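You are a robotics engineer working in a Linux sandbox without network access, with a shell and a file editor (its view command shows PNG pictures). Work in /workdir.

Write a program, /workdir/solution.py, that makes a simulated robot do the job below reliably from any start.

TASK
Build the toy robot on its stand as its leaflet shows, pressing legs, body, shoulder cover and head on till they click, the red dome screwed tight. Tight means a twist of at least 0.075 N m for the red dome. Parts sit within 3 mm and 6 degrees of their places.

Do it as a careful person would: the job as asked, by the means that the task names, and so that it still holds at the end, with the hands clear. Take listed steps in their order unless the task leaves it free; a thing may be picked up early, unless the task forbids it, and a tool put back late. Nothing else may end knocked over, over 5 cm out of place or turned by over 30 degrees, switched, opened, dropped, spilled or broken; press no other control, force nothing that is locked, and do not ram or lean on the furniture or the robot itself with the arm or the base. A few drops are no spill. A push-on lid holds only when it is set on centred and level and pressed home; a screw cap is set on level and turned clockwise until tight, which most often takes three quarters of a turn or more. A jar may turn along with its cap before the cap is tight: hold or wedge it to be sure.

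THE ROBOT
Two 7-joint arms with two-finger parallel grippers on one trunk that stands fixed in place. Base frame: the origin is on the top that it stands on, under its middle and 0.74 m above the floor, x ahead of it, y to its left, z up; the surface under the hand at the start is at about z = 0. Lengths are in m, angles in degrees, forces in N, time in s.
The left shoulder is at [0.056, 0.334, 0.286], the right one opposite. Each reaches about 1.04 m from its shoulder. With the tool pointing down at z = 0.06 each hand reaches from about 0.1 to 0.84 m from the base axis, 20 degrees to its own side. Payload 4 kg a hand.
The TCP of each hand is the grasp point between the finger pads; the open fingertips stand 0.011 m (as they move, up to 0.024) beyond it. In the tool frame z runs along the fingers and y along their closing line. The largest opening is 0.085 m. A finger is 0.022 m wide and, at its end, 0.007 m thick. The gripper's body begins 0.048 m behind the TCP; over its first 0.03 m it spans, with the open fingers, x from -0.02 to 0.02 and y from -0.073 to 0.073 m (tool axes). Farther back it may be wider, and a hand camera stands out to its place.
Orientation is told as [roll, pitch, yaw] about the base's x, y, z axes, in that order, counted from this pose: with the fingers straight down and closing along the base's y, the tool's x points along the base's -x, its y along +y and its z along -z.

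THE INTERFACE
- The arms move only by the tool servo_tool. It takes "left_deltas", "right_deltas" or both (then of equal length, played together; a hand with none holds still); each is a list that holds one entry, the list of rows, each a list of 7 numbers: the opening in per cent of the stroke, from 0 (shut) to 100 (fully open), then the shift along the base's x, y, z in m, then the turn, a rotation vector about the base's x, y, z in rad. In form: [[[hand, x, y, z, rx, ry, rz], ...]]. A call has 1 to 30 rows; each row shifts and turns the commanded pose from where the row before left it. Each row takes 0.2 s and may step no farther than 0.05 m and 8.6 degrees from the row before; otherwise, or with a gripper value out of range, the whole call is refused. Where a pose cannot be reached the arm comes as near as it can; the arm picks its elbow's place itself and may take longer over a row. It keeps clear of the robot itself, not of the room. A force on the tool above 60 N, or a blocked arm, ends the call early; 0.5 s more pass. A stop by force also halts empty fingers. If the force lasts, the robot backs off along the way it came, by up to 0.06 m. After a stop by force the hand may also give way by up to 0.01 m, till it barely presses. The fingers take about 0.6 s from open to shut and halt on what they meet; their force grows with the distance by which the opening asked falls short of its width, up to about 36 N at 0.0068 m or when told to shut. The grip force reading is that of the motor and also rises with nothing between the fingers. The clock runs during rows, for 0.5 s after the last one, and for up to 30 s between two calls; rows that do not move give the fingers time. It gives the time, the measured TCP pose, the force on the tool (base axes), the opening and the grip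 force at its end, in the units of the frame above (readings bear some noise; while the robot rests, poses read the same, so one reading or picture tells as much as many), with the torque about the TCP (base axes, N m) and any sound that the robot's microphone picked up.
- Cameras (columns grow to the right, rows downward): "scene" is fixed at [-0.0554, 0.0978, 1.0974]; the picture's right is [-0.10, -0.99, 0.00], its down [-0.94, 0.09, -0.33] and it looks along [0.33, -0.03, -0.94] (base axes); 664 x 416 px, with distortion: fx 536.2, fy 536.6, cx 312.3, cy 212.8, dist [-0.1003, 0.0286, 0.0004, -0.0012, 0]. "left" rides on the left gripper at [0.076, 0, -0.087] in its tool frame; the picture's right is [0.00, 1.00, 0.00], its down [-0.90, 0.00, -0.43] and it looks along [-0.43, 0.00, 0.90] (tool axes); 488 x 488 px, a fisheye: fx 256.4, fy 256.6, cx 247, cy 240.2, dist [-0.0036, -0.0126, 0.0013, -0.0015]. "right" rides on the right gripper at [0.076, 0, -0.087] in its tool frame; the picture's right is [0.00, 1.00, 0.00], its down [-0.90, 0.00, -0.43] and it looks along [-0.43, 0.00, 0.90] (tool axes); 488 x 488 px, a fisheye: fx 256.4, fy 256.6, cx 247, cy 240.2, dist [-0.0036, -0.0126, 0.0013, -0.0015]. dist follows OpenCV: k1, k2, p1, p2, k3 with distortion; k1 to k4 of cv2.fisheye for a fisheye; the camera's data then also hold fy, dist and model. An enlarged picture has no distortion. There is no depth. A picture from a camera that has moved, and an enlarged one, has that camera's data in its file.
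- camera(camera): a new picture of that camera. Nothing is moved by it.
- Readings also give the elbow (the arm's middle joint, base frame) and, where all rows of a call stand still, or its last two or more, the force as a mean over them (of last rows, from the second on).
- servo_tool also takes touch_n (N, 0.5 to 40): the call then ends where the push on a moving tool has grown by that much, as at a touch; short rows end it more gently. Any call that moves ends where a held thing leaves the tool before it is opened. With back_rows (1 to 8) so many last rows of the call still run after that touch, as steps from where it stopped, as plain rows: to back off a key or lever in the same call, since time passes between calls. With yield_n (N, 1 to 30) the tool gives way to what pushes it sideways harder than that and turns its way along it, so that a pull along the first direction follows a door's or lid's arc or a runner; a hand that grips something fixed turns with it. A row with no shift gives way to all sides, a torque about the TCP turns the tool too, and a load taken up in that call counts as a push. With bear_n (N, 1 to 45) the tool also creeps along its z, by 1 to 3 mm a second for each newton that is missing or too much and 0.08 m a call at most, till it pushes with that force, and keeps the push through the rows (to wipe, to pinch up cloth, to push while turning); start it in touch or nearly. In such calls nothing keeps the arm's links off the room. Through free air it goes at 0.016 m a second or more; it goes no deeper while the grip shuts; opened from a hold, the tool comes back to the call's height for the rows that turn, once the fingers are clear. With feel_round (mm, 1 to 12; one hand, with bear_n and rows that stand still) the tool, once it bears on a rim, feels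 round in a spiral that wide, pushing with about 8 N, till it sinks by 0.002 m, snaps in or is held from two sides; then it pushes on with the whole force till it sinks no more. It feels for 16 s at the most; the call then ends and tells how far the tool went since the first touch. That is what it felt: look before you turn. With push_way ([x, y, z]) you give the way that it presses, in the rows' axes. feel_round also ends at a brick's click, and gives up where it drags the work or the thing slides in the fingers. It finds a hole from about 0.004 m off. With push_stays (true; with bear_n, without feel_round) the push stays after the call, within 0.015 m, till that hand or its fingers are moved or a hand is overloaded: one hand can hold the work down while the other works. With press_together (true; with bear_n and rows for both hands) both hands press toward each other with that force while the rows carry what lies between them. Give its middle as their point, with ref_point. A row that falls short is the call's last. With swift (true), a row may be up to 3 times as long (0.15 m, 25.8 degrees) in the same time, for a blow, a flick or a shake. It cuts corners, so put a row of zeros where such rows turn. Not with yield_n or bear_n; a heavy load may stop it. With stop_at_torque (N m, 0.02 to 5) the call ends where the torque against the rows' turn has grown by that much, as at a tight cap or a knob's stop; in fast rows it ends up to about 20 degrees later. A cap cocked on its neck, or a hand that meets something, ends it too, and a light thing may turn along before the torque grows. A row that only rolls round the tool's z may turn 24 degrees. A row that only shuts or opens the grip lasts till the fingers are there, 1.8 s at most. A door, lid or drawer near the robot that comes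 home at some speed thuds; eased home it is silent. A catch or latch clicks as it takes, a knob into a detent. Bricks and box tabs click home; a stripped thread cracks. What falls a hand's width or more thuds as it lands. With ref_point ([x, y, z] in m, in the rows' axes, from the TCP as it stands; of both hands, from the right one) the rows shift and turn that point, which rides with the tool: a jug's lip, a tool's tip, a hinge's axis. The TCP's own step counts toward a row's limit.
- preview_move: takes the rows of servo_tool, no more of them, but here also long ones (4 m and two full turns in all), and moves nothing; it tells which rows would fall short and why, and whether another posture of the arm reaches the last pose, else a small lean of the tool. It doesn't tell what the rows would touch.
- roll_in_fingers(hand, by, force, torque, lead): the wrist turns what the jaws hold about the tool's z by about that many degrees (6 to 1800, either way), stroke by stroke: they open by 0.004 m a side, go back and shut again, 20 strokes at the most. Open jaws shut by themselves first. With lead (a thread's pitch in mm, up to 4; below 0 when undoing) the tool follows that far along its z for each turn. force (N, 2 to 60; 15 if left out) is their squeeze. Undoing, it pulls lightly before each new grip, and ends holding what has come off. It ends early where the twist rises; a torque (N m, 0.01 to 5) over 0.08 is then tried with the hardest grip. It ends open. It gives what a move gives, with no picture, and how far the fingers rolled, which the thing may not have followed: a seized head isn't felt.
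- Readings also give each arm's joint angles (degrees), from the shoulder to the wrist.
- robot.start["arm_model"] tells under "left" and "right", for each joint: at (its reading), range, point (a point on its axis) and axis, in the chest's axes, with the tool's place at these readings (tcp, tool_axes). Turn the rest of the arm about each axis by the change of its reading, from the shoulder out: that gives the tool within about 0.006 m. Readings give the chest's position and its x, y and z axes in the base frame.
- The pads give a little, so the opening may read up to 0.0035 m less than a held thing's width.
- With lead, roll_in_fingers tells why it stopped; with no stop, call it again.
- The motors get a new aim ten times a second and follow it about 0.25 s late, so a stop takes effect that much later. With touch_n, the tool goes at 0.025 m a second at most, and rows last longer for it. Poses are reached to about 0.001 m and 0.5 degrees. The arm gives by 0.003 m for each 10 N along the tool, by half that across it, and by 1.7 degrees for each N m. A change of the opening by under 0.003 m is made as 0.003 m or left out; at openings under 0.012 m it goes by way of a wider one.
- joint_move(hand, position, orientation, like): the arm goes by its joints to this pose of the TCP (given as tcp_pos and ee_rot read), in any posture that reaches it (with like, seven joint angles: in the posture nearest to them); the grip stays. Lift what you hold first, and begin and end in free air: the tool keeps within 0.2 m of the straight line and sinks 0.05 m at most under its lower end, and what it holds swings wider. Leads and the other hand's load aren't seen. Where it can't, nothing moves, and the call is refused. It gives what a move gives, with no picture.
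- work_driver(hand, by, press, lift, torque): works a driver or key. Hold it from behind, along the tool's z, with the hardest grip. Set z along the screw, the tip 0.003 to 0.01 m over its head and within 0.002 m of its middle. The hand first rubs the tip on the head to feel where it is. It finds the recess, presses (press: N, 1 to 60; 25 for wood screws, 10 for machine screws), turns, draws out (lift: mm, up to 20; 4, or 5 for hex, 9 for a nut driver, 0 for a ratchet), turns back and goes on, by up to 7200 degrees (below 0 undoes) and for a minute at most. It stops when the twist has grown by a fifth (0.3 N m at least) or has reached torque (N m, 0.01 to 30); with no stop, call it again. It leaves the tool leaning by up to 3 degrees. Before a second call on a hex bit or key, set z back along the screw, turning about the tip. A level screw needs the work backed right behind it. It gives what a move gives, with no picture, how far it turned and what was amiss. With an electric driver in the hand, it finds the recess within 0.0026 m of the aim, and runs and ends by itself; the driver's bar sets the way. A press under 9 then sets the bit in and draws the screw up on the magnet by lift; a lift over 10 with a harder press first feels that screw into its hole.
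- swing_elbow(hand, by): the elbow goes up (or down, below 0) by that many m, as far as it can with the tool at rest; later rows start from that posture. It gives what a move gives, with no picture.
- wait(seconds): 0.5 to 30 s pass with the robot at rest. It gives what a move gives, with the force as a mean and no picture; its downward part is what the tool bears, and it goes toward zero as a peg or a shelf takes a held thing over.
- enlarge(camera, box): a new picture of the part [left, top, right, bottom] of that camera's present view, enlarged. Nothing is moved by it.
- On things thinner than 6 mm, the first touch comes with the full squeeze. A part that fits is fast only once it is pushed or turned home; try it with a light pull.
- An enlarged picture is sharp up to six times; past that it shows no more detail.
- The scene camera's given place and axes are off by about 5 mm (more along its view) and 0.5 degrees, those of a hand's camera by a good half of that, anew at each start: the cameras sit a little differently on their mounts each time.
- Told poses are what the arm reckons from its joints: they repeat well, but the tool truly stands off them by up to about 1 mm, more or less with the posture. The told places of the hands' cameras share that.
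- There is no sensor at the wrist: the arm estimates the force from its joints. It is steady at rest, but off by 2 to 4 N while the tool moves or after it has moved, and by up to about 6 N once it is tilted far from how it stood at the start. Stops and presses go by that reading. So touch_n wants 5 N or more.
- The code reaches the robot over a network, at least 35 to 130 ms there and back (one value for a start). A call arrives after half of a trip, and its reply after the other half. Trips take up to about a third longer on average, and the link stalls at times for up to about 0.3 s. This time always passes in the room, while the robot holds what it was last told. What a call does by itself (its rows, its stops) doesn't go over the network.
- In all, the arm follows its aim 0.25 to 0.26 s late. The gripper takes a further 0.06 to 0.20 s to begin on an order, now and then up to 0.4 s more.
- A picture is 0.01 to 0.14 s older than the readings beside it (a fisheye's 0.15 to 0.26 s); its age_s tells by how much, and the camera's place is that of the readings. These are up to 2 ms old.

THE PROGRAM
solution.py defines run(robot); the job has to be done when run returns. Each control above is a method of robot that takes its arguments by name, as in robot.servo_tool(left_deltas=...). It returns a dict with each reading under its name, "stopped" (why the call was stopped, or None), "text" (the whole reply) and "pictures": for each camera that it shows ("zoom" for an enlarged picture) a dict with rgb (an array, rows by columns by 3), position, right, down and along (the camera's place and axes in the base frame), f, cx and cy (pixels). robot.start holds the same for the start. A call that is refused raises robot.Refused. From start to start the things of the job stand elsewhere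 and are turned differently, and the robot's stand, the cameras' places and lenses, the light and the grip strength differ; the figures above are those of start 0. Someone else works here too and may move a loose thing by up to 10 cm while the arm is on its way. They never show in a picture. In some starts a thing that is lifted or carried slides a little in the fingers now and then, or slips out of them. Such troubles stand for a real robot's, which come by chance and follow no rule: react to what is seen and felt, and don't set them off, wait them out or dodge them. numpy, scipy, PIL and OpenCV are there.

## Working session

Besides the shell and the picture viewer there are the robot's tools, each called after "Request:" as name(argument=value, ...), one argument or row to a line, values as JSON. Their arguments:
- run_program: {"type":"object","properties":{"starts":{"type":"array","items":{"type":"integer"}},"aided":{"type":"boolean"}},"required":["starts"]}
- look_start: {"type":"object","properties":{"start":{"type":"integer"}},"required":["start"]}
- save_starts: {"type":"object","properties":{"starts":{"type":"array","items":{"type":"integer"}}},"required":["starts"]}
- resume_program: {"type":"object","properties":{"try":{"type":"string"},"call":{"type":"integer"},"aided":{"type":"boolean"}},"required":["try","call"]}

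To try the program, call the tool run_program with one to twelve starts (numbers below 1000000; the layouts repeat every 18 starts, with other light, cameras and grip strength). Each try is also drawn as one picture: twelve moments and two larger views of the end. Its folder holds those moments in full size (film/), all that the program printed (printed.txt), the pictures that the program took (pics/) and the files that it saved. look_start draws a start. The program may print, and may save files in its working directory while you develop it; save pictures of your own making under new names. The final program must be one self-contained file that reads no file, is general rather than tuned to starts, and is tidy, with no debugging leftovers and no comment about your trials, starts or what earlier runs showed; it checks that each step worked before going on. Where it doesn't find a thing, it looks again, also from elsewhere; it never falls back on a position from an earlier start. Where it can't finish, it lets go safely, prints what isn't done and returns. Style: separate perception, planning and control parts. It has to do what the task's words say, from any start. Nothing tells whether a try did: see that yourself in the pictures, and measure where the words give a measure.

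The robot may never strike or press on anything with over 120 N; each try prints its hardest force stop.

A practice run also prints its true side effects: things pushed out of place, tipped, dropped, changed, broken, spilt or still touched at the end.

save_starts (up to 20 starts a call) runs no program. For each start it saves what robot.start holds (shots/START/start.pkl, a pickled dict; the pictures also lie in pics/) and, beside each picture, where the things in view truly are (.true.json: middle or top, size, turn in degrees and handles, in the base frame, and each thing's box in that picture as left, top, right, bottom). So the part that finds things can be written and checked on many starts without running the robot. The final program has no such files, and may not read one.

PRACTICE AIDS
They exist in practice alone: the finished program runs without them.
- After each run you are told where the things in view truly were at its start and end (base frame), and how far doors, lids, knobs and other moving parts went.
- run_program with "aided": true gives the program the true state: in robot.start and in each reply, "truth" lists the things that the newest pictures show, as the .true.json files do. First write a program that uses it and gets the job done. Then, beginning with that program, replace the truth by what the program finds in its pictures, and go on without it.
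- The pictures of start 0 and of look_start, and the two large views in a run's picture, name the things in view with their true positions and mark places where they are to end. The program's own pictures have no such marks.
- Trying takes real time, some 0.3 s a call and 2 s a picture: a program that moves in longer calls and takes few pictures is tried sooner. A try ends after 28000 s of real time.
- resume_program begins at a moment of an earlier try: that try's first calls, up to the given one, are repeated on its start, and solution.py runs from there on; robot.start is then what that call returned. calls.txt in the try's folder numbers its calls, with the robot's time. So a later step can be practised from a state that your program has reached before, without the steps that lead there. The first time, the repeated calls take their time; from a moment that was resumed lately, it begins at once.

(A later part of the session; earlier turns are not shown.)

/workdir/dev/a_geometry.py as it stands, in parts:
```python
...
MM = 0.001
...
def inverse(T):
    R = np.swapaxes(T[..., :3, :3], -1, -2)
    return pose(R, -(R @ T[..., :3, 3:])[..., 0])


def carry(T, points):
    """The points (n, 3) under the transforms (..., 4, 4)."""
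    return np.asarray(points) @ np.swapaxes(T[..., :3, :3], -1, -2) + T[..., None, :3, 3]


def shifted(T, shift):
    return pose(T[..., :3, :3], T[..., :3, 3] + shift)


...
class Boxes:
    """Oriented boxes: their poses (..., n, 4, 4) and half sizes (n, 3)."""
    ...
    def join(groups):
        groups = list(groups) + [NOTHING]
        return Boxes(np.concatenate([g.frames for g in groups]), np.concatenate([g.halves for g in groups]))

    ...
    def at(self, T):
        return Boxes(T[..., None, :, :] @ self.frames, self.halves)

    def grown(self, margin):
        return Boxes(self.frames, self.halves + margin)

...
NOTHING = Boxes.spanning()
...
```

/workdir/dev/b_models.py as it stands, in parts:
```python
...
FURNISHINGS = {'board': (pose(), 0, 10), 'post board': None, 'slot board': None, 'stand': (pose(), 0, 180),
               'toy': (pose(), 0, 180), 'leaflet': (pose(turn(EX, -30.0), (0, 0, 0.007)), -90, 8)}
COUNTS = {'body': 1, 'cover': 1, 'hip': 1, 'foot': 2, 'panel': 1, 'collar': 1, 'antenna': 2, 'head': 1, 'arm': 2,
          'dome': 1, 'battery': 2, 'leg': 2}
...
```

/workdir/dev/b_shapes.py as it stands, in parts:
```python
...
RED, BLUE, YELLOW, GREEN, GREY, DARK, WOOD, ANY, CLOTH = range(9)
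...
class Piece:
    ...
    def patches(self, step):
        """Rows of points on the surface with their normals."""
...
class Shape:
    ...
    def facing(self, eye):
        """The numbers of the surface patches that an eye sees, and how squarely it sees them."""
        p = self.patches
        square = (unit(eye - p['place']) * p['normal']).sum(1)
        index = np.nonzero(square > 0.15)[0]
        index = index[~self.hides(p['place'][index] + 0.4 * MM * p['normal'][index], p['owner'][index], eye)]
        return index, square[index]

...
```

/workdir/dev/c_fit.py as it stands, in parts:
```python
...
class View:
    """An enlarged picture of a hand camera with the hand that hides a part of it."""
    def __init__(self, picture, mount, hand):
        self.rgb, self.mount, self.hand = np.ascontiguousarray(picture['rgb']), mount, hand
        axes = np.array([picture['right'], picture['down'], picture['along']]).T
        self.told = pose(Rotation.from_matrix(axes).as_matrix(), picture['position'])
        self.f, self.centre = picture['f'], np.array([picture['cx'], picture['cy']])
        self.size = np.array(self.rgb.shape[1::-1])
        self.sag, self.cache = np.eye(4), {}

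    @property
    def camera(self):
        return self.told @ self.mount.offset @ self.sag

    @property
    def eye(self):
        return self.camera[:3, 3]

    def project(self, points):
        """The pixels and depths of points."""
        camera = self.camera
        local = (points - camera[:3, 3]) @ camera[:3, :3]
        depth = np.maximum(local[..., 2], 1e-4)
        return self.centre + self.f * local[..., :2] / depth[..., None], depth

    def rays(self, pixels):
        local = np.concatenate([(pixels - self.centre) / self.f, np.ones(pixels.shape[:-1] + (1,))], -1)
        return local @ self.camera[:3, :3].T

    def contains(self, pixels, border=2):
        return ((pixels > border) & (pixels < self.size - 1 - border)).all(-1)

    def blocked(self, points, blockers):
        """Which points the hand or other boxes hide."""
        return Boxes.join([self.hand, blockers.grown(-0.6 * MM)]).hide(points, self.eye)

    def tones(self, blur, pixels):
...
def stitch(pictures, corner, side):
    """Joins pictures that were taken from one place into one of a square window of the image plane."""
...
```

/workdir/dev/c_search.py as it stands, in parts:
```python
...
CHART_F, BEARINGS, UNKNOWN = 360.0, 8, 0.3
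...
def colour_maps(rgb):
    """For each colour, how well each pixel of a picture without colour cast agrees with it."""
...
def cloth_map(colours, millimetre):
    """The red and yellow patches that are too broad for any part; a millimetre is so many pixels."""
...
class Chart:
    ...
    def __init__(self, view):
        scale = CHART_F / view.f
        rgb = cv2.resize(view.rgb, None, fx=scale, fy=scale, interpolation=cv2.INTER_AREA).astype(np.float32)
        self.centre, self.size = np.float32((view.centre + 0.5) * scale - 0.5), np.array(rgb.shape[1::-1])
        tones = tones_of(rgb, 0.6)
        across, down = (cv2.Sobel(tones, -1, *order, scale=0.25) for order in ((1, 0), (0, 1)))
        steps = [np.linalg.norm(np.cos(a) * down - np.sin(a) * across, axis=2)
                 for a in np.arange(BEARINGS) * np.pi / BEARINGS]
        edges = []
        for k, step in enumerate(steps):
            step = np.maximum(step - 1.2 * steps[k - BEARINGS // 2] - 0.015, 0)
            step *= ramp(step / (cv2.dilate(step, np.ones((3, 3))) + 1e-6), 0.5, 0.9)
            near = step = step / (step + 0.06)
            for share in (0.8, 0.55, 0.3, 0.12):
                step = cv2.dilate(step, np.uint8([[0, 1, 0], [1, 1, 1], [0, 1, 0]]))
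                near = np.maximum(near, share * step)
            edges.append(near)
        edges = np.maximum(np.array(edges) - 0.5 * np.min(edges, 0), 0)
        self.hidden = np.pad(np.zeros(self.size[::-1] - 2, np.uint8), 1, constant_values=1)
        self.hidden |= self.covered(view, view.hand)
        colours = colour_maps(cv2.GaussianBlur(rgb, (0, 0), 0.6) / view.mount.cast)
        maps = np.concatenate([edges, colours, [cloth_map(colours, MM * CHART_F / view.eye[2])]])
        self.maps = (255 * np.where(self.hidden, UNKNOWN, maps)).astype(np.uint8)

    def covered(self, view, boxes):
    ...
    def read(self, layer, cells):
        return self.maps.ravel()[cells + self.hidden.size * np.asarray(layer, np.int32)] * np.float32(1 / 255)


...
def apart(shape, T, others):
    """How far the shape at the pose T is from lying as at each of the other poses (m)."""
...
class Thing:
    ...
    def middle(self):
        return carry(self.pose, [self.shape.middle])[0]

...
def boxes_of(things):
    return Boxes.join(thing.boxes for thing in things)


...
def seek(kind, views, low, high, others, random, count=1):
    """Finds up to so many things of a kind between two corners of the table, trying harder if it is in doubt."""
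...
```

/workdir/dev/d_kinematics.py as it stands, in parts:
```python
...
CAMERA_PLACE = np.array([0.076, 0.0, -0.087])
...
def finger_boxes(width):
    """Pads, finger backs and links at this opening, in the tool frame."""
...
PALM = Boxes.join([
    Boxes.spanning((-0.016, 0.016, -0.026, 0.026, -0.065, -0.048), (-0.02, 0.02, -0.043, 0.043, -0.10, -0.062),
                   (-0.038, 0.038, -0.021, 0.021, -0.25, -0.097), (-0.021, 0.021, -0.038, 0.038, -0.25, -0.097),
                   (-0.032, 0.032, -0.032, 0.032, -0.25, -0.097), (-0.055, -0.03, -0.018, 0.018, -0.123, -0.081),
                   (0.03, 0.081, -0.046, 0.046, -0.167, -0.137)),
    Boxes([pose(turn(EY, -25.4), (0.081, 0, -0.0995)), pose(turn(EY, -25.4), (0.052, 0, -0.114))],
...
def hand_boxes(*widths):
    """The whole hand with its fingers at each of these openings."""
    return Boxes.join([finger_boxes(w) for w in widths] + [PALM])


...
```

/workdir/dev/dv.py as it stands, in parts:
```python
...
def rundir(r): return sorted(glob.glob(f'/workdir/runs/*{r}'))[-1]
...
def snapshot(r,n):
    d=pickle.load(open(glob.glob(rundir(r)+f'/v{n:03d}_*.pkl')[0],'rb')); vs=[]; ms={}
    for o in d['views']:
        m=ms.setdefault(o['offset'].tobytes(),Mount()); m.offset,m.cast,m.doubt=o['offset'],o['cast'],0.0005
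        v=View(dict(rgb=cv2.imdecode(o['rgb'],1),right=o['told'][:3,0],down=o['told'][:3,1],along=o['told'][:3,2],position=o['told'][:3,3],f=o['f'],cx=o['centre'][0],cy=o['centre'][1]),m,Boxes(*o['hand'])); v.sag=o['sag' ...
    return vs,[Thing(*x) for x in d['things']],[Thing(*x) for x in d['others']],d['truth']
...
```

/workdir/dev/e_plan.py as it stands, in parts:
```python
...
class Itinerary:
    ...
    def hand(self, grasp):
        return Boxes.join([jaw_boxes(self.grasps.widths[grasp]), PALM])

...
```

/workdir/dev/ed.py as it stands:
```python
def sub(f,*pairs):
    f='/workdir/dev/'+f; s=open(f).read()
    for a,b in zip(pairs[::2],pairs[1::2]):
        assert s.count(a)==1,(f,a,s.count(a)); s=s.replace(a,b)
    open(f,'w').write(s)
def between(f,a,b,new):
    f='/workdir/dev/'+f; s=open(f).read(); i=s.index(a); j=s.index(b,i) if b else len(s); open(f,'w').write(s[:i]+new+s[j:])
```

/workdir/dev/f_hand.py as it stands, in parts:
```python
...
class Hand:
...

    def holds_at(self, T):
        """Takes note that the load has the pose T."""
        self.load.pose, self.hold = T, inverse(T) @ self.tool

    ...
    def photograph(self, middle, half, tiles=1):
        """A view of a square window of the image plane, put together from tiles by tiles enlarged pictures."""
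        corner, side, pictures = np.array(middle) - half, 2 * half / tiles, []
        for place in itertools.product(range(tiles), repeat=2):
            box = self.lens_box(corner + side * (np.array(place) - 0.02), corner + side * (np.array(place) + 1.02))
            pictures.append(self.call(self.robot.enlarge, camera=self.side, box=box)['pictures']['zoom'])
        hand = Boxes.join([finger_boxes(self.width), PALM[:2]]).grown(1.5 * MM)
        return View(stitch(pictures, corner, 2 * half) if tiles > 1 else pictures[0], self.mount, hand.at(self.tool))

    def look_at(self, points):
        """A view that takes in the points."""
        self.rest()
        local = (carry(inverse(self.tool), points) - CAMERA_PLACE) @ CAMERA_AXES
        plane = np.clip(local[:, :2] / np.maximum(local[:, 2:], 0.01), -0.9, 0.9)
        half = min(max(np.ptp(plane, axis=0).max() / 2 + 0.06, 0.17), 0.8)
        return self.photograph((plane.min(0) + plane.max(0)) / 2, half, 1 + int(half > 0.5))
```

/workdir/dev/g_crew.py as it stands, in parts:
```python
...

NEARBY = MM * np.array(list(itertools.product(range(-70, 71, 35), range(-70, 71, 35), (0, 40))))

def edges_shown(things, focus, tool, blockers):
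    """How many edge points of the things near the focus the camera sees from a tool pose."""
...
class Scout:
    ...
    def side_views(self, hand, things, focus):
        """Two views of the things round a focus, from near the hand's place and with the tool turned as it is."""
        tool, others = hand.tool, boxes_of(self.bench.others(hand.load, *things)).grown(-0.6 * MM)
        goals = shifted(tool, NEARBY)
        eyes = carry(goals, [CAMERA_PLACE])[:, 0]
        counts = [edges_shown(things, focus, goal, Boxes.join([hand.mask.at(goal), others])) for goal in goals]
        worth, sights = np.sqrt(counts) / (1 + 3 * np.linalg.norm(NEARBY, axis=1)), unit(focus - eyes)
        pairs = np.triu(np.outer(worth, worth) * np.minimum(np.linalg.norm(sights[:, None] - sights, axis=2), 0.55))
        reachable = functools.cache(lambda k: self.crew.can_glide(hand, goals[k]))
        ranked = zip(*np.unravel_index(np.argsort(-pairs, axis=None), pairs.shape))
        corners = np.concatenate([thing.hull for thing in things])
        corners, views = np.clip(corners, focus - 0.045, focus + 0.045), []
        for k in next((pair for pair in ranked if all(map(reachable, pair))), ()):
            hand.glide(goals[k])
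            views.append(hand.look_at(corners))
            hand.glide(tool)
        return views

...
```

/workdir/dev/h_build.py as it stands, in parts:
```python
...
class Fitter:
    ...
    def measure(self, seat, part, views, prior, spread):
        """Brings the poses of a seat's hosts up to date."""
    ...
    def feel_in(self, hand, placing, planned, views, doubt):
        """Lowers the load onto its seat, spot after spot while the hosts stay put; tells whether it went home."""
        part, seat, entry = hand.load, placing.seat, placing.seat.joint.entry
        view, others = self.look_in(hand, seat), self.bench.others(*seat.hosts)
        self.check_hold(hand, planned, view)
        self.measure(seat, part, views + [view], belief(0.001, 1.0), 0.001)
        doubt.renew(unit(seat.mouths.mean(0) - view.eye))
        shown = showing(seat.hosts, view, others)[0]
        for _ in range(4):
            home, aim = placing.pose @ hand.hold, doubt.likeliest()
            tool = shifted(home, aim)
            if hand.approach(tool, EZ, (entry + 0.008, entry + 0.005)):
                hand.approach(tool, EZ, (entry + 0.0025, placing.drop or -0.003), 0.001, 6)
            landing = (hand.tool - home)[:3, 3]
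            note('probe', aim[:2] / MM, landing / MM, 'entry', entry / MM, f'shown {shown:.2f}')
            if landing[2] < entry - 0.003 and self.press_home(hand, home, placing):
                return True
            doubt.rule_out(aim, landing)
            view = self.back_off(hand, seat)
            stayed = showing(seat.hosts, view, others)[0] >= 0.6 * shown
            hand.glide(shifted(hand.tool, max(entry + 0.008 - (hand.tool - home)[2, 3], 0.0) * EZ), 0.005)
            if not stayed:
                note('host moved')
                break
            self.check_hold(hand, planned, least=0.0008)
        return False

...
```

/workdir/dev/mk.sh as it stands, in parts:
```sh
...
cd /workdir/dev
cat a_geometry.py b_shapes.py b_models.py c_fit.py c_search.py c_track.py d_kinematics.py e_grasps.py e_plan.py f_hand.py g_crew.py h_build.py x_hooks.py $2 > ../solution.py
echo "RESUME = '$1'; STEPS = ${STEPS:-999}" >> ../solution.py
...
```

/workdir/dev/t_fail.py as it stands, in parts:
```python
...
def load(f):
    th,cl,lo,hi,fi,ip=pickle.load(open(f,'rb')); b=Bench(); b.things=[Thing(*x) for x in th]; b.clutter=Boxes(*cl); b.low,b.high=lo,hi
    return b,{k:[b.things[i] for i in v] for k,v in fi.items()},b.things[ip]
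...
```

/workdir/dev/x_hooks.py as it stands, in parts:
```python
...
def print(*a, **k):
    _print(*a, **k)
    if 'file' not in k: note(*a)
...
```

View /workdir/pics/m.png

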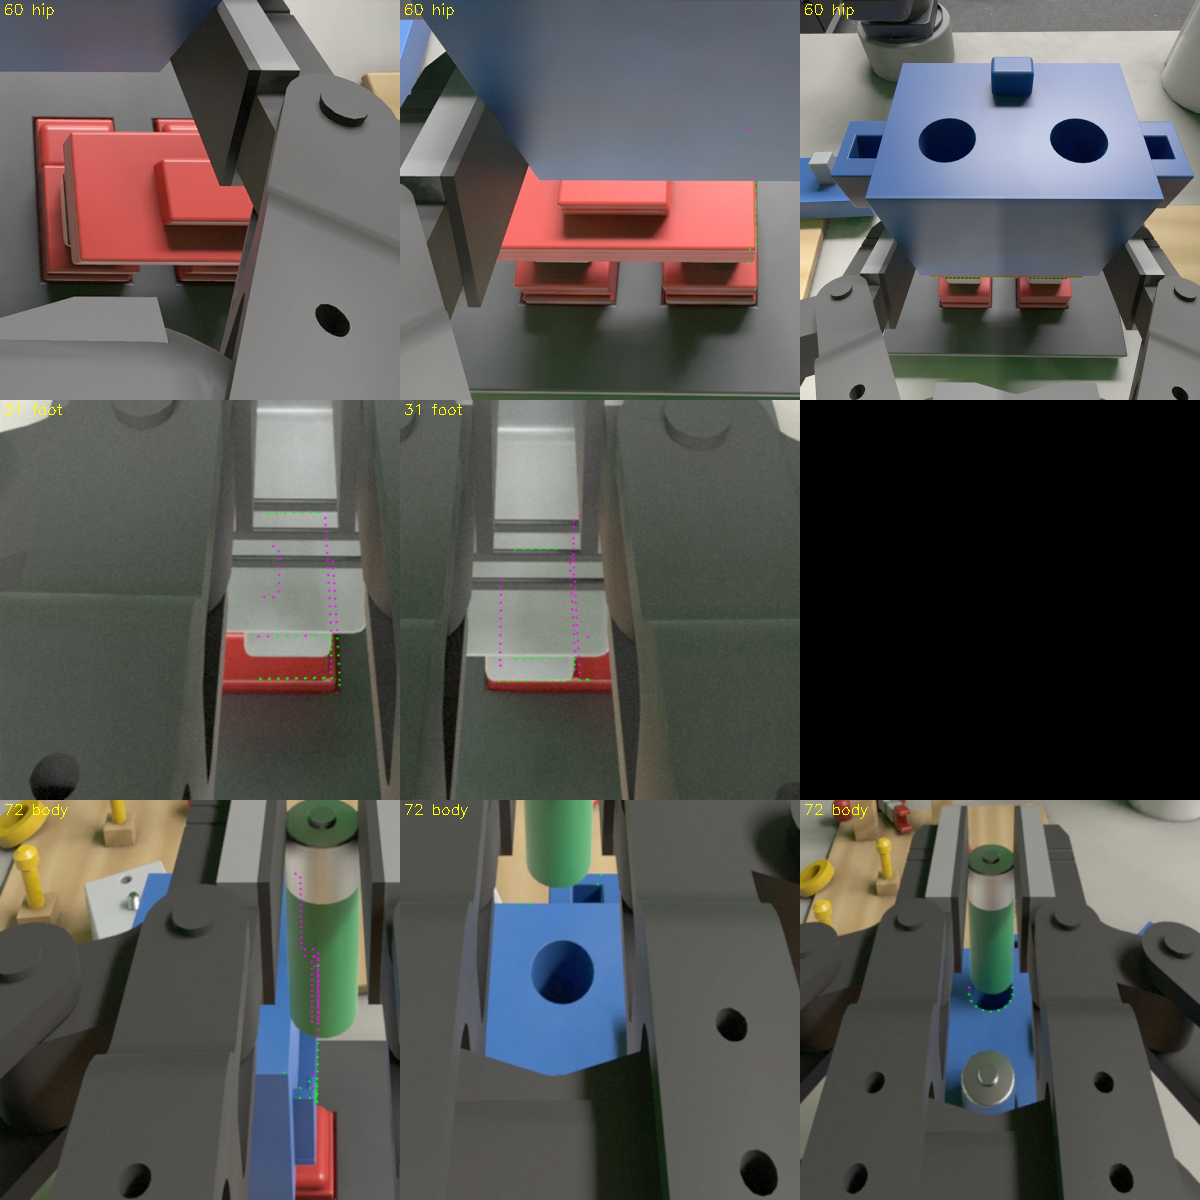

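```bash
cd /workdir/dev; cat > /tmp/e.py <<'E'
exec(open('ed.py').read())
sub('c_fit.py','''    def blocked(self, points, blockers):''','''    def behind(self, boxes):
        """The same view, in which these boxes hide things as the hand does."""
        view = copy.copy(self)
        view.hand = Boxes.join([self.hand, boxes])
        return view

    def blocked(self, points, blockers):''')
between('f_hand.py','''    @property
    def boxes(self):''','''    def holds_at(self, T):''','''    @property
    def cargo(self):
        """The room that the load takes, in the tool frame."""
        return self.load.shape.boxes.at(inverse(self.hold)) if self.load else NOTHING

    @property
    def boxes(self):
        return Boxes.join([hand_boxes(self.width), self.cargo])

    @property
    def mask(self):
        """The parts of the hand that stand in the camera's way, in the tool frame."""
        return Boxes.join([finger_boxes(self.width), PALM[:2]]).grown(1.5 * MM)

    def past_load(self, view):
        """A view from the hand's present place, for the things behind its load."""
        return view.behind(self.cargo.grown(0.7 * MM).at(self.tool))

''')
sub('f_hand.py','''        hand = Boxes.join([finger_boxes(self.width), PALM[:2]]).grown(1.5 * MM)
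        return View(stitch(pictures, corner, 2 * half) if tiles > 1 else pictures[0], self.mount, hand.at(self.tool))''',
'''        picture = stitch(pictures, corner, 2 * half) if tiles > 1 else pictures[0]
        return View(picture, self.mount, self.mask.at(self.tool))''')
sub('g_crew.py','''        goals = shifted(tool, NEARBY)
        eyes = carry(goals, [CAMERA_PLACE])[:, 0]
        counts = [edges_shown(things, focus, goal, Boxes.join([hand.mask.at(goal), others])) for goal in goals]''',
'''        goals, mask = shifted(tool, NEARBY), Boxes.join([hand.mask, hand.cargo])
        eyes = carry(goals, [CAMERA_PLACE])[:, 0]
        counts = [edges_shown(things, focus, goal, Boxes.join([mask.at(goal), others])) for goal in goals]''',
'views.append(hand.look_at(corners))','views.append(hand.past_load(hand.look_at(corners)))',
'range(-70, 71, 35), range(-70, 71, 35), (0, 40)','range(-105, 106, 35), range(-105, 106, 35), (0, 40)')
sub('h_build.py','self.measure(seat, part, views + [view], belief','self.measure(seat, part, views + [hand.past_load(view)], belief')
E
python3 /tmp/e.py; grep -n "def between" -A12 ed.py; grep -n "def holds_at" f_hand.py; sed -n 165,200p e_plan.py
```

```text
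6:def between(f,a,b,new):
7-    f='/workdir/dev/'+f; s=open(f).read(); i=s.index(a); j=s.index(b,i) if b else len(s); open(f,'w').write(s[:i]+new+s[j:])
84:    def holds_at(self, T):
    def entrance(self, tool, shifts, hand, obstacles, near):
        """The posture at the first shift of the tool pose, if the hand can go straight from that to each shift."""
        ways = [shifted(tool, np.linspace(0, 1, 8)[1:, None] * shift) for shift in shifts]
        if hand.at(np.concatenate(ways)).gap(Boxes.join([obstacles, self.partner, self.chain.column]), 0.002).min() < 0.0:
            return None
        _, postures, costs = self.postures(tool[None], obstacles)
        for q in postures[np.argsort(costs + 0.08 * np.abs(postures - near).sum(1))][:4]:
            paths = [self.chain.follow(q, way) for way in ways]
            if all(path is not None and self.chain.room(path, obstacles).min() > 0.005 for path in paths):
                return paths[0][-1]
        return None


class Berth:
    """A pose in which a part is taken or left; `costs` rates it by arm, drop, likeness, grasp and half turn."""

    def __init__(self, shape, T, obstacles, arms, seat=None, toll=0.0):
        self.shape, self.seat, self.toll, self.onward, self.lies = shape, seat, toll, DEAD_END, shape.likenesses()
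        self.drops = np.linspace(0, seat.joint.drop, 1 + int(seat.joint.drop / 0.0066)) if seat else np.zeros(1)
        self.poses = shifted(T @ self.lies, self.drops[:, None, None] * EZ)
        grasps = grasps_of(shape)
        holds = grasps.tools[:, None] @ HALF_TURN
        tools = self.poses[:, :, None, None] @ holds
        costs = hand_costs(tools, grasps.widths[:, None], obstacles)
        costs += self.surcharges(holds, grasps.centres, grasps.spreads)
        widths = np.broadcast_to(grasps.widths[:, None], costs.shape)
        for rise in (0.015, 0.035, 0.06) if arms[0] else ():
            free = np.isfinite(costs)
            costs[free] += np.where(hand_costs(shifted(tools[free], rise * EZ), widths[free], obstacles, 0.0) < np.inf, 0, np.inf)
        self.costs = np.array([costs + self.arm_costs(arm, tools, costs, grasps.groups) if arm else costs + 0.3
                               for arm in arms])

    def surcharges(self, holds, centres, spreads):
        """What a drop costs, a hold that the push into the seat would twist or tip, and one that spoils the view."""
        if self.seat is None:
            return np.zeros(self.poses.shape[:2] + holds.shape[:2])
```

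```bash
cd /workdir/dev; cat > t_green.py <<'E'
exec(open('/workdir/dev/dv.py').read())
def px(vs,t,blockers):
    out=[]
    for v in vs:
        idx,sq=t.shape.facing(carry(inverse(t.pose),[v.eye])[0]); p=carry(t.pose,t.shape.patches['place'][idx]); u=v.project(p)[0]
        ok=v.contains(u)&(sq>0.4)
        if ok.any():
            ok[ok]=~v.blocked(p[ok],blockers); out+=list(cv2.blur(v.rgb,(3,3))[u[ok,1].astype(int),u[ok,0].astype(int)]/v.mount.cast)
    return np.array(out).reshape(-1,3)
def desc(c):
    l=c.max(1); return f'n {len(c)} light {np.percentile(l,[5,25,50,90]).round()} rgb dark {c[l<=np.percentile(l,25)].mean(0).round()} green {colour_maps(np.float32(c)[None])[GREEN].mean():.2f}' if len(c) else ''
for d in sorted(glob.glob('/workdir/runs/03[5-7]*')):
    for f in sorted(glob.glob(d+'/v*_examine.pkl')):
        if pickle.load(open(f,'rb'))['things'][0][0]!='battery': continue
        vs,ts,os_,truth=snapshot(d.split('/')[-1],int(f.split('/')[-1][1:4])); e=min(np.linalg.norm(ts[0].middle-x['centre']) for x in truth if 'battery' in x['name']) if any('battery' in x['name'] for x in truth) else 1
        print(d[-8:],'TRUE ' if e<0.005 else 'false',desc(px(vs,ts[0],boxes_of(os_))))
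E
python3 t_green.py
```

```text
5_start3 TRUE  n 72 light [37. 40. 43. 58.] rgb dark [19. 38. 22.] green 1.00
5_start3 TRUE  n 64 light [36. 49. 61. 81.] rgb dark [21. 42. 23.] green 1.00
_start32 TRUE  n 79 light [40. 44. 62. 89.] rgb dark [30. 41. 14.] green 1.00
_start32 TRUE  n 30 light [48. 54. 57. 64.] rgb dark [33. 51. 20.] green 1.00
_start35 TRUE  n 76 light [38. 41. 49. 75.] rgb dark [29. 40. 14.] green 1.00
_start35 TRUE  n 40 light [35. 37. 46. 62.] rgb dark [20. 35. 12.] green 1.00
5_start5 TRUE  n 73 light [ 48.  59.  70. 114.] rgb dark [34. 53. 21.] green 1.00
5_start5 TRUE  n 75 light [38. 51. 56. 90.] rgb dark [25. 42. 17.] green 1.00
5_start6 TRUE  n 40 light [26. 28. 30. 37.] rgb dark [18. 27.  8.] green 1.00
5_start6 TRUE  n 36 light [26. 29. 31. 61.] rgb dark [17. 27.  8.] green 1.00
5_start8 TRUE  n 71 light [38. 46. 52. 92.] rgb dark [21. 41. 15.] green 1.00
5_start8 TRUE  n 64 light [30. 38. 44. 81.] rgb dark [15. 35. 18.] green 1.00
start112 TRUE  n 63 light [45. 54. 63. 95.] rgb dark [35. 49. 21.] green 1.00
start112 TRUE  n 63 light [52. 56. 59. 71.] rgb dark [32. 54. 33.] green 1.00
start117 TRUE  n 40 light [35. 42. 45. 53.] rgb dark [19. 38. 21.] green 0.98
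start117 TRUE  n 68 light [34. 39. 50. 67.] rgb dark [20. 36. 18.] green 1.00
start118 TRUE  n 34 light [40. 43. 45. 59.] rgb dark [26. 41. 17.] green 1.00
start118 TRUE  n 110 light [27. 38. 66. 78.] rgb dark [15. 33. 17.] green 1.00
start118 TRUE  n 116 light [27. 48. 53. 65.] rgb dark [20. 39. 23.] green 1.00
start121 TRUE  n 78 light [32. 41. 46. 69.] rgb dark [22. 36. 13.] green 1.00
start121 TRUE  n 40 light [14. 40. 43. 59.] rgb dark [14. 27. 10.] green 0.99
start123 TRUE  n 61 light [28. 38. 48. 84.] rgb dark [18. 33. 10.] green 1.00
start123 TRUE  n 62 light [17. 29. 62. 77.] rgb dark [12. 22.  5.] green 1.00
start108 TRUE  n 38 light [46. 51. 57. 62.] rgb dark [29. 48. 17.] green 1.00
start108 TRUE  n 77 light [43. 50. 58. 84.] rgb dark [22. 46. 26.] green 1.00
start108 TRUE  n 120 light [ 53.  82. 102. 117.] rgb dark [30. 68. 39.] green 1.00
start108 TRUE  n 122 light [ 45.  86.  94. 113.] rgb dark [26. 64. 35.] green 0.96
start109 TRUE  n 120 light [ 43.  61.  89. 106.] rgb dark [23. 47. 28.] green 1.00
start109 false n 73 light [13. 19. 23. 79.] rgb dark [ 5. 16.  3.] green 0.65
start109 false n 62 light [ 7. 14. 20. 31.] rgb dark [ 3. 11.  2.] green 0.84
start109 false n 118 light [11. 18. 24. 84.] rgb dark [ 5. 14.  3.] green 0.73
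start109 false n 48 light [23. 31. 33. 49.] rgb dark [11. 26.  4.] green 1.00
start109 TRUE  n 48 light [32. 41. 46. 73.] rgb dark [22. 35. 12.] green 1.00
start110 TRUE  n 79 light [32. 40. 46. 87.] rgb dark [20. 35. 11.] green 1.00
start110 TRUE  n 40 light [31. 35. 38. 50.] rgb dark [15. 33. 17.] green 1.00
start115 TRUE  n 69 light [40. 45. 50. 67.] rgb dark [27. 41. 14.] green 1.00
start115 TRUE  n 78 light [39. 46. 56. 97.] rgb dark [28. 41. 14.] green 1.00
start124 TRUE  n 80 light [46. 51. 60. 85.] rgb dark [35. 48. 19.] green 1.00
start124 TRUE  n 63 light [ 48.  57.  67. 104.] rgb dark [27. 52. 30.] green 1.00
_start26 TRUE  n 63 light [42. 48. 51. 65.] rgb dark [30. 44. 17.] green 1.00
_start26 TRUE  n 80 light [39. 46. 49. 69.] rgb dark [24. 42. 25.] green 1.00
_start29 TRUE  n 70 light [41. 47. 53. 75.] rgb dark [30. 43. 16.] green 1.00
_start29 TRUE  n 116 light [ 52.  66.  93. 117.] rgb dark [31. 57. 36.] green 0.97
_start30 TRUE  n 75 light [ 39.  47.  60. 100.] rgb dark [29. 42. 15.] green 1.00
_start30 TRUE  n 37 light [39. 41. 44. 49.] rgb dark [17. 39. 22.] green 1.00
```

```bash
cd /workdir/dev; cat > /tmp/e.py <<'E'
exec(open('ed.py').read())
sub('c_search.py','''        maps = np.concatenate([edges, colours, [cloth_map(colours, MM * CHART_F / view.eye[2])]])
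        self.maps = (255 * np.where(self.hidden, UNKNOWN, maps)).astype(np.uint8)
''','''        layers = *edges, *colours, cloth_map(colours, MM * CHART_F / view.eye[2])
        self.maps = np.array([np.uint8(255 * np.where(self.hidden, UNKNOWN, layer)) for layer in layers])
''')
E
python3 /tmp/e.py; cat > t_sur.py <<'E'
exec(open('/workdir/dev/dv.py').read())
for d in sys.argv[1:]:
    vs,things,_,_=snapshot(d,2); vs=[v for v in vs if v.rgb.shape[0]>900 and v.eye[2]>0.33][:12]; rnd=np.random.default_rng(1); t0=time.time()
    truth={}
    for l in open(rundir(d)+'/log.txt'):
        pass
    known=[t for t in things if t.kind in FURNISHINGS and t.kind!='leaflet']; ref=things
    y=[x.middle[1] for x in known if 'board' in x.kind]; lo,hi=np.array((0.02,min(y)-.24)),np.array((0.53,max(y)+.24)); out=[]
    for kind,n in COUNTS.items():
        f=seek(kind,vs,lo,hi,known,rnd,n); known+=f
        for t in f:
            e=min([apart(t.shape,t.pose,r.pose) for r in ref if r.kind==kind]+[9])
            out.append(f'{kind[:3]}:{t.share*100:.0f}'+(f'!!({e*1000:.0f} {t.middle.round(3)})' if e>0.005 else ''))
        out+=[kind+' MISS!!']*(n-len(f))
    print(d[-6:],f'{time.time()-t0:.0f}s',*out,flush=True)
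E
cd ../runs; L=$(ls -d 035* 036_start11[278] 036_start12[13] 037*); cd ../dev; echo $L | xargs -n 10 -P 2 python3 t_sur.py
```

```text
art123 17s bod:68 cov:66 hip:76 foo:68 foo:67 pan:77 col:52 ant:55 ant:59 hea:68 arm:63 arm:62 dom:59 bat:58 bat:57 leg:70 leg:57
start3 18s bod:32!!(107 [0.44 0.93 0.06]) cov:66 hip:63 foo:67 foo:66 pan:78 col:66 ant:54 ant:58 hea:67 arm:62 arm:61 dom:61 bat:45 bat:65!!(17 [0.47 0.84 0.01]) leg:67 leg:65
art108 18s bod:73 cov:68 hip:70 foo:65 foo:62 pan:76 col:60 ant:54 ant:53 hea:66 arm:63 arm:66 dom:58 bat:56 bat:60 leg:72 leg:68
tart32 19s bod:65 cov:70 hip:66 foo:61 foo:62 pan:59 col:70 ant:56 ant:60 hea:64 arm:68 arm:64 dom:51 bat:54 bat:57 leg:66 leg:72
art109 20s bod:74 cov:67 hip:66 foo:70 foo:64 pan:80!!(67 [0.17 0.9  0.01]) col:67 ant:60 ant:61 hea:63 arm:61 arm:46!!(7 [0.49 0.4  0.02]) dom:62 bat:49!!(140 [0.32 0.85 0.04]) bat:65!!(31 [ 0.48  0.81 -0.01]) leg:68 leg:54!!(145 [0.44 0.83 0.03])
tart35 19s bod:72 cov:69 hip:71 foo:61 foo:60 pan:56 col:74 ant:61 ant:60 hea:66 arm:65 arm:60 dom:57 bat:58 bat:51 leg:71 leg:64
art110 18s bod:60 cov:63 hip:65 foo:61 foo:60 pan:74 col:65 ant:53 ant:56 hea:59 arm:62 arm:63 dom:58 bat:54 bat:49!!(19 [0.47 0.92 0.01]) leg:69 leg:45!!(460 [0.53 0.35 0.04])
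start5 20s bod:68 cov:61 hip:65 foo:63 foo:64 pan:74!!(67 [0.18 0.85 0.01]) col:71 ant:52 ant:57 hea:64 arm:62 arm:55 dom:57 bat:57 bat:46 leg:68 leg:46!!(340 [0.52 0.42 0.04])
art115 19s bod:66 cov:64 hip:66 foo:67 foo:61 pan:73 col:71 ant:53 ant:54 hea:66 arm:64 arm:62 dom:60 bat:59 bat:52 leg:70 leg:66
start6 18s bod:71 cov:77 hip:65 foo:58 foo:58 pan:61!!(67 [0.21 0.46 0.02]) col:69 ant:61 ant:57 hea:73 arm:67 arm:64 dom:56 bat:54 bat:58 leg:70 leg:67
art124 18s bod:62 cov:67 hip:61 foo:56 foo:32!!(70 [0.16 0.64 0.04]) pan:59 col:62 ant:52 ant:49 hea:60 arm:62 arm:58 dom:55 bat:54 bat:54 leg:63 leg:56
start8 15s bod:70 cov:77 hip:60 foo:58 foo:54 pan:64 col:71 ant:59 ant:53 hea:54!!(70 [0.19 0.28 0.03]) arm:64 arm:58 dom:57 bat:61 bat:43 leg:68 leg:71
tart26 15s bod:70 cov:76 hip:60 foo:55 foo:56 pan:62 col:69 ant:58 ant:53 hea:62 arm:63 arm:58 dom:54 bat:59 bat:43 leg:70 leg:63
art112 18s bod:65 cov:72 hip:64 foo:62 foo:61 pan:56!!(67 [0.17 0.46 0.01]) col:68 ant:54 ant:52 hea:63 arm:62 arm:63 dom:60 bat:52 bat:47 leg:70 leg:66
tart29 13s bod:53 cov:67 hip:63 foo:61 foo:62 pan:78!!(67 [0.16 0.88 0.01]) col:71 ant:54 ant:57 hea:66 arm:61 arm:67 dom:58 bat:56 bat:64!!(26 [ 0.49  0.79 -0.01]) leg:68 leg:67
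art117 18s bod:67 cov:69 hip:65 foo:59 foo:63 pan:56 col:65 ant:56 ant:51 hea:61 arm:61 arm:60 dom:56 bat:52 bat:46 leg:69 leg:66
tart30 16s bod:28!!(124 [0.43 0.9  0.07]) cov:68 hip:72 foo:71 foo:67 pan:67 col:73 ant:57 ant:63 hea:54!!(551 [0.46 0.84 0.04]) arm:64 arm:62 dom:58 bat:58 bat:64!!(16 [0.47 0.8  0.01]) leg:67 leg:68
art118 18s bod:60 cov:68 hip:62 foo:60 foo:59 pan:58 col:71 ant:57 ant:60 hea:67 arm:66 arm:63 dom:60 bat:48 bat:46 leg:61 leg:67
art121 17s bod:66 cov:66 hip:67 foo:58 foo:57 pan:55 col:70 ant:61 ant:59 hea:67 arm:66 arm:67 dom:65 bat:52 bat:45 leg:65 leg:70
```

```bash
cd /workdir/dev; ls -la; wc -l a_geometry.py b_shapes.py b_models.py c_fit.py c_search.py c_track.py d_kinematics.py e_grasps.py e_plan.py f_hand.py g_crew.py h_build.py x_hooks.py; cat t_sur.py; cat mk.sh
```

```text
total 332
drwxr-xr-x 2 agent agent  4096 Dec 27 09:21 .
drwxr-xr-x 7 agent agent  4096 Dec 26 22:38 ..
-rw-r--r-- 1 agent agent  7605 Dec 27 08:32 a_geometry.py
-rw-r--r-- 1 agent agent  7011 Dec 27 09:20 b_models.py
-rw-r--r-- 1 agent agent 11026 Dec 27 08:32 b_shapes.py
-rwxr-xr-x 1 agent agent   146 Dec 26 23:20 both.sh
-rw-r--r-- 1 agent agent 10298 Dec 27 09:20 c_fit.py
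-rw-r--r-- 1 agent agent 24770 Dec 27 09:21 c_search.py
-rw-r--r-- 1 agent agent  5503 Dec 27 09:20 c_track.py
-rw-r--r-- 1 agent agent 14348 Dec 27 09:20 d_kinematics.py
-rw-r--r-- 1 agent agent  6127 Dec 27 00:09 devfit.py
-rw-r--r-- 1 agent agent  1893 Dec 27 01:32 dv.py
-rw-r--r-- 1 agent agent  4921 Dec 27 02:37 e_grasps.py
-rw-r--r-- 1 agent agent 25699 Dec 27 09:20 e_plan.py
-rw-r--r-- 1 agent agent   343 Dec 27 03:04 ed.py
-rw-r--r-- 1 agent agent  8921 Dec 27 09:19 f_hand.py
-rw-r--r-- 1 agent agent   703 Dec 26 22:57 fake.py
-rw-r--r-- 1 agent agent 12063 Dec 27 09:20 g_crew.py
-rw-r--r-- 1 agent agent 21125 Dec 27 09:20 h_build.py
-rwxr-xr-x 1 agent agent   243 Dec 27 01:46 lg.sh
-rw-r--r-- 1 agent agent  2216 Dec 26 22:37 lib0.py
-rwxr-xr-x 1 agent agent   466 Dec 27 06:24 mk.sh
-rwxr-xr-x 1 agent agent   115 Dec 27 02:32 seg.sh
-rw-r--r-- 1 agent agent   654 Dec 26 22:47 show.py
-rwxr-xr-x 1 agent agent  1089 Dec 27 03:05 sm.sh
-rw-r--r-- 1 agent agent  1082 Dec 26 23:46 t_cal.py
-rw-r--r-- 1 agent agent  2019 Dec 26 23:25 t_detect.py
-rw-r--r-- 1 agent agent  1730 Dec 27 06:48 t_diag.py
-rw-r--r-- 1 agent agent  2421 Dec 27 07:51 t_drop.py
-rw-r--r-- 1 agent agent  1689 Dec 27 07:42 t_drop2.py
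-rw-r--r-- 1 agent agent  1129 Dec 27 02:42 t_fail.py
-rw-r--r-- 1 agent agent  1165 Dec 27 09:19 t_green.py
-rw-r--r-- 1 agent agent  1602 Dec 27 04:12 t_hold.py
-rw-r--r-- 1 agent agent   719 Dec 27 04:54 t_hold2.py
-rw-r--r-- 1 agent agent  2090 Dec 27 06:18 t_hold3.py
-rw-r--r-- 1 agent agent  1663 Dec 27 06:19 t_hold4.py
-rw-r--r-- 1 agent agent  1602 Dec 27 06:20 t_hold5.py
-rw-r--r-- 1 agent agent  1421 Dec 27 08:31 t_mem.py
-rw-r--r-- 1 agent agent   839 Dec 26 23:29 t_miss.py
-rw-r--r-- 1 agent agent  1699 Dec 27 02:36 t_pick.py
-rw-r--r-- 1 agent agent  2698 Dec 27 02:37 t_plan.py
-rw-r--r-- 1 agent agent  1038 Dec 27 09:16 t_ref.py
-rw-r--r-- 1 agent agent  1257 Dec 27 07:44 t_rest.py
-rw-r--r-- 1 agent agent   895 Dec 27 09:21 t_sur.py
-rw-r--r-- 1 agent agent  1028 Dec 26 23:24 t_view.py
-rw-r--r-- 1 agent agent  1433 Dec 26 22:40 tri.py
-rw-r--r-- 1 agent agent  3525 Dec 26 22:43 x_dev.py
-rw-r--r-- 1 agent agent  5890 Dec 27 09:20 x_hooks.py
-rw-r--r-- 1 agent agent  2252 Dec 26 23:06 x_survey.py
   188 a_geometry.py
   198 b_shapes.py
   110 b_models.py
   203 c_fit.py
   467 c_search.py
    97 c_track.py
   258 d_kinematics.py
    80 e_grasps.py
   463 e_plan.py
   182 f_hand.py
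   216 g_crew.py
   421 h_build.py
    85 x_hooks.py
  2968 total
exec(open('/workdir/dev/dv.py').read())
for d in sys.argv[1:]:
    vs,things,_,_=snapshot(d,2); vs=[v for v in vs if v.rgb.shape[0]>900 and v.eye[2]>0.33][:12]; rnd=np.random.default_rng(1); t0=time.time()
    truth={}
    for l in open(rundir(d)+'/log.txt'):
        pass
    known=[t for t in things if t.kind in FURNISHINGS and t.kind!='leaflet']; ref=things
    y=[x.middle[1] for x in known if 'board' in x.kind]; lo,hi=np.array((0.02,min(y)-.24)),np.array((0.53,max(y)+.24)); out=[]
    for kind,n in COUNTS.items():
        f=seek(kind,vs,lo,hi,known,rnd,n); known+=f
        for t in f:
            e=min([apart(t.shape,t.pose,r.pose) for r in ref if r.kind==kind]+[9])
            out.append(f'{kind[:3]}:{t.share*100:.0f}'+(f'!!({e*1000:.0f} {t.middle.round(3)})' if e>0.005 else ''))
        out+=[kind+' MISS!!']*(n-len(f))
    print(d[-6:],f'{time.time()-t0:.0f}s',*out,flush=True)
#!/bin/bash
# mk.sh [state file to resume from] [extra dev file]
cd /workdir/dev
cat a_geometry.py b_shapes.py b_models.py c_fit.py c_search.py c_track.py d_kinematics.py e_grasps.py e_plan.py f_hand.py g_crew.py h_build.py x_hooks.py $2 > ../solution.py
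echo "RESUME = '$1'; STEPS = ${STEPS:-999}" >> ../solution.py
python3 -m pyflakes ../solution.py 2>/dev/null | grep -v "imported but unused"; python3 -c "compile(open('/workdir/solution.py').read(),'s','exec')"
```

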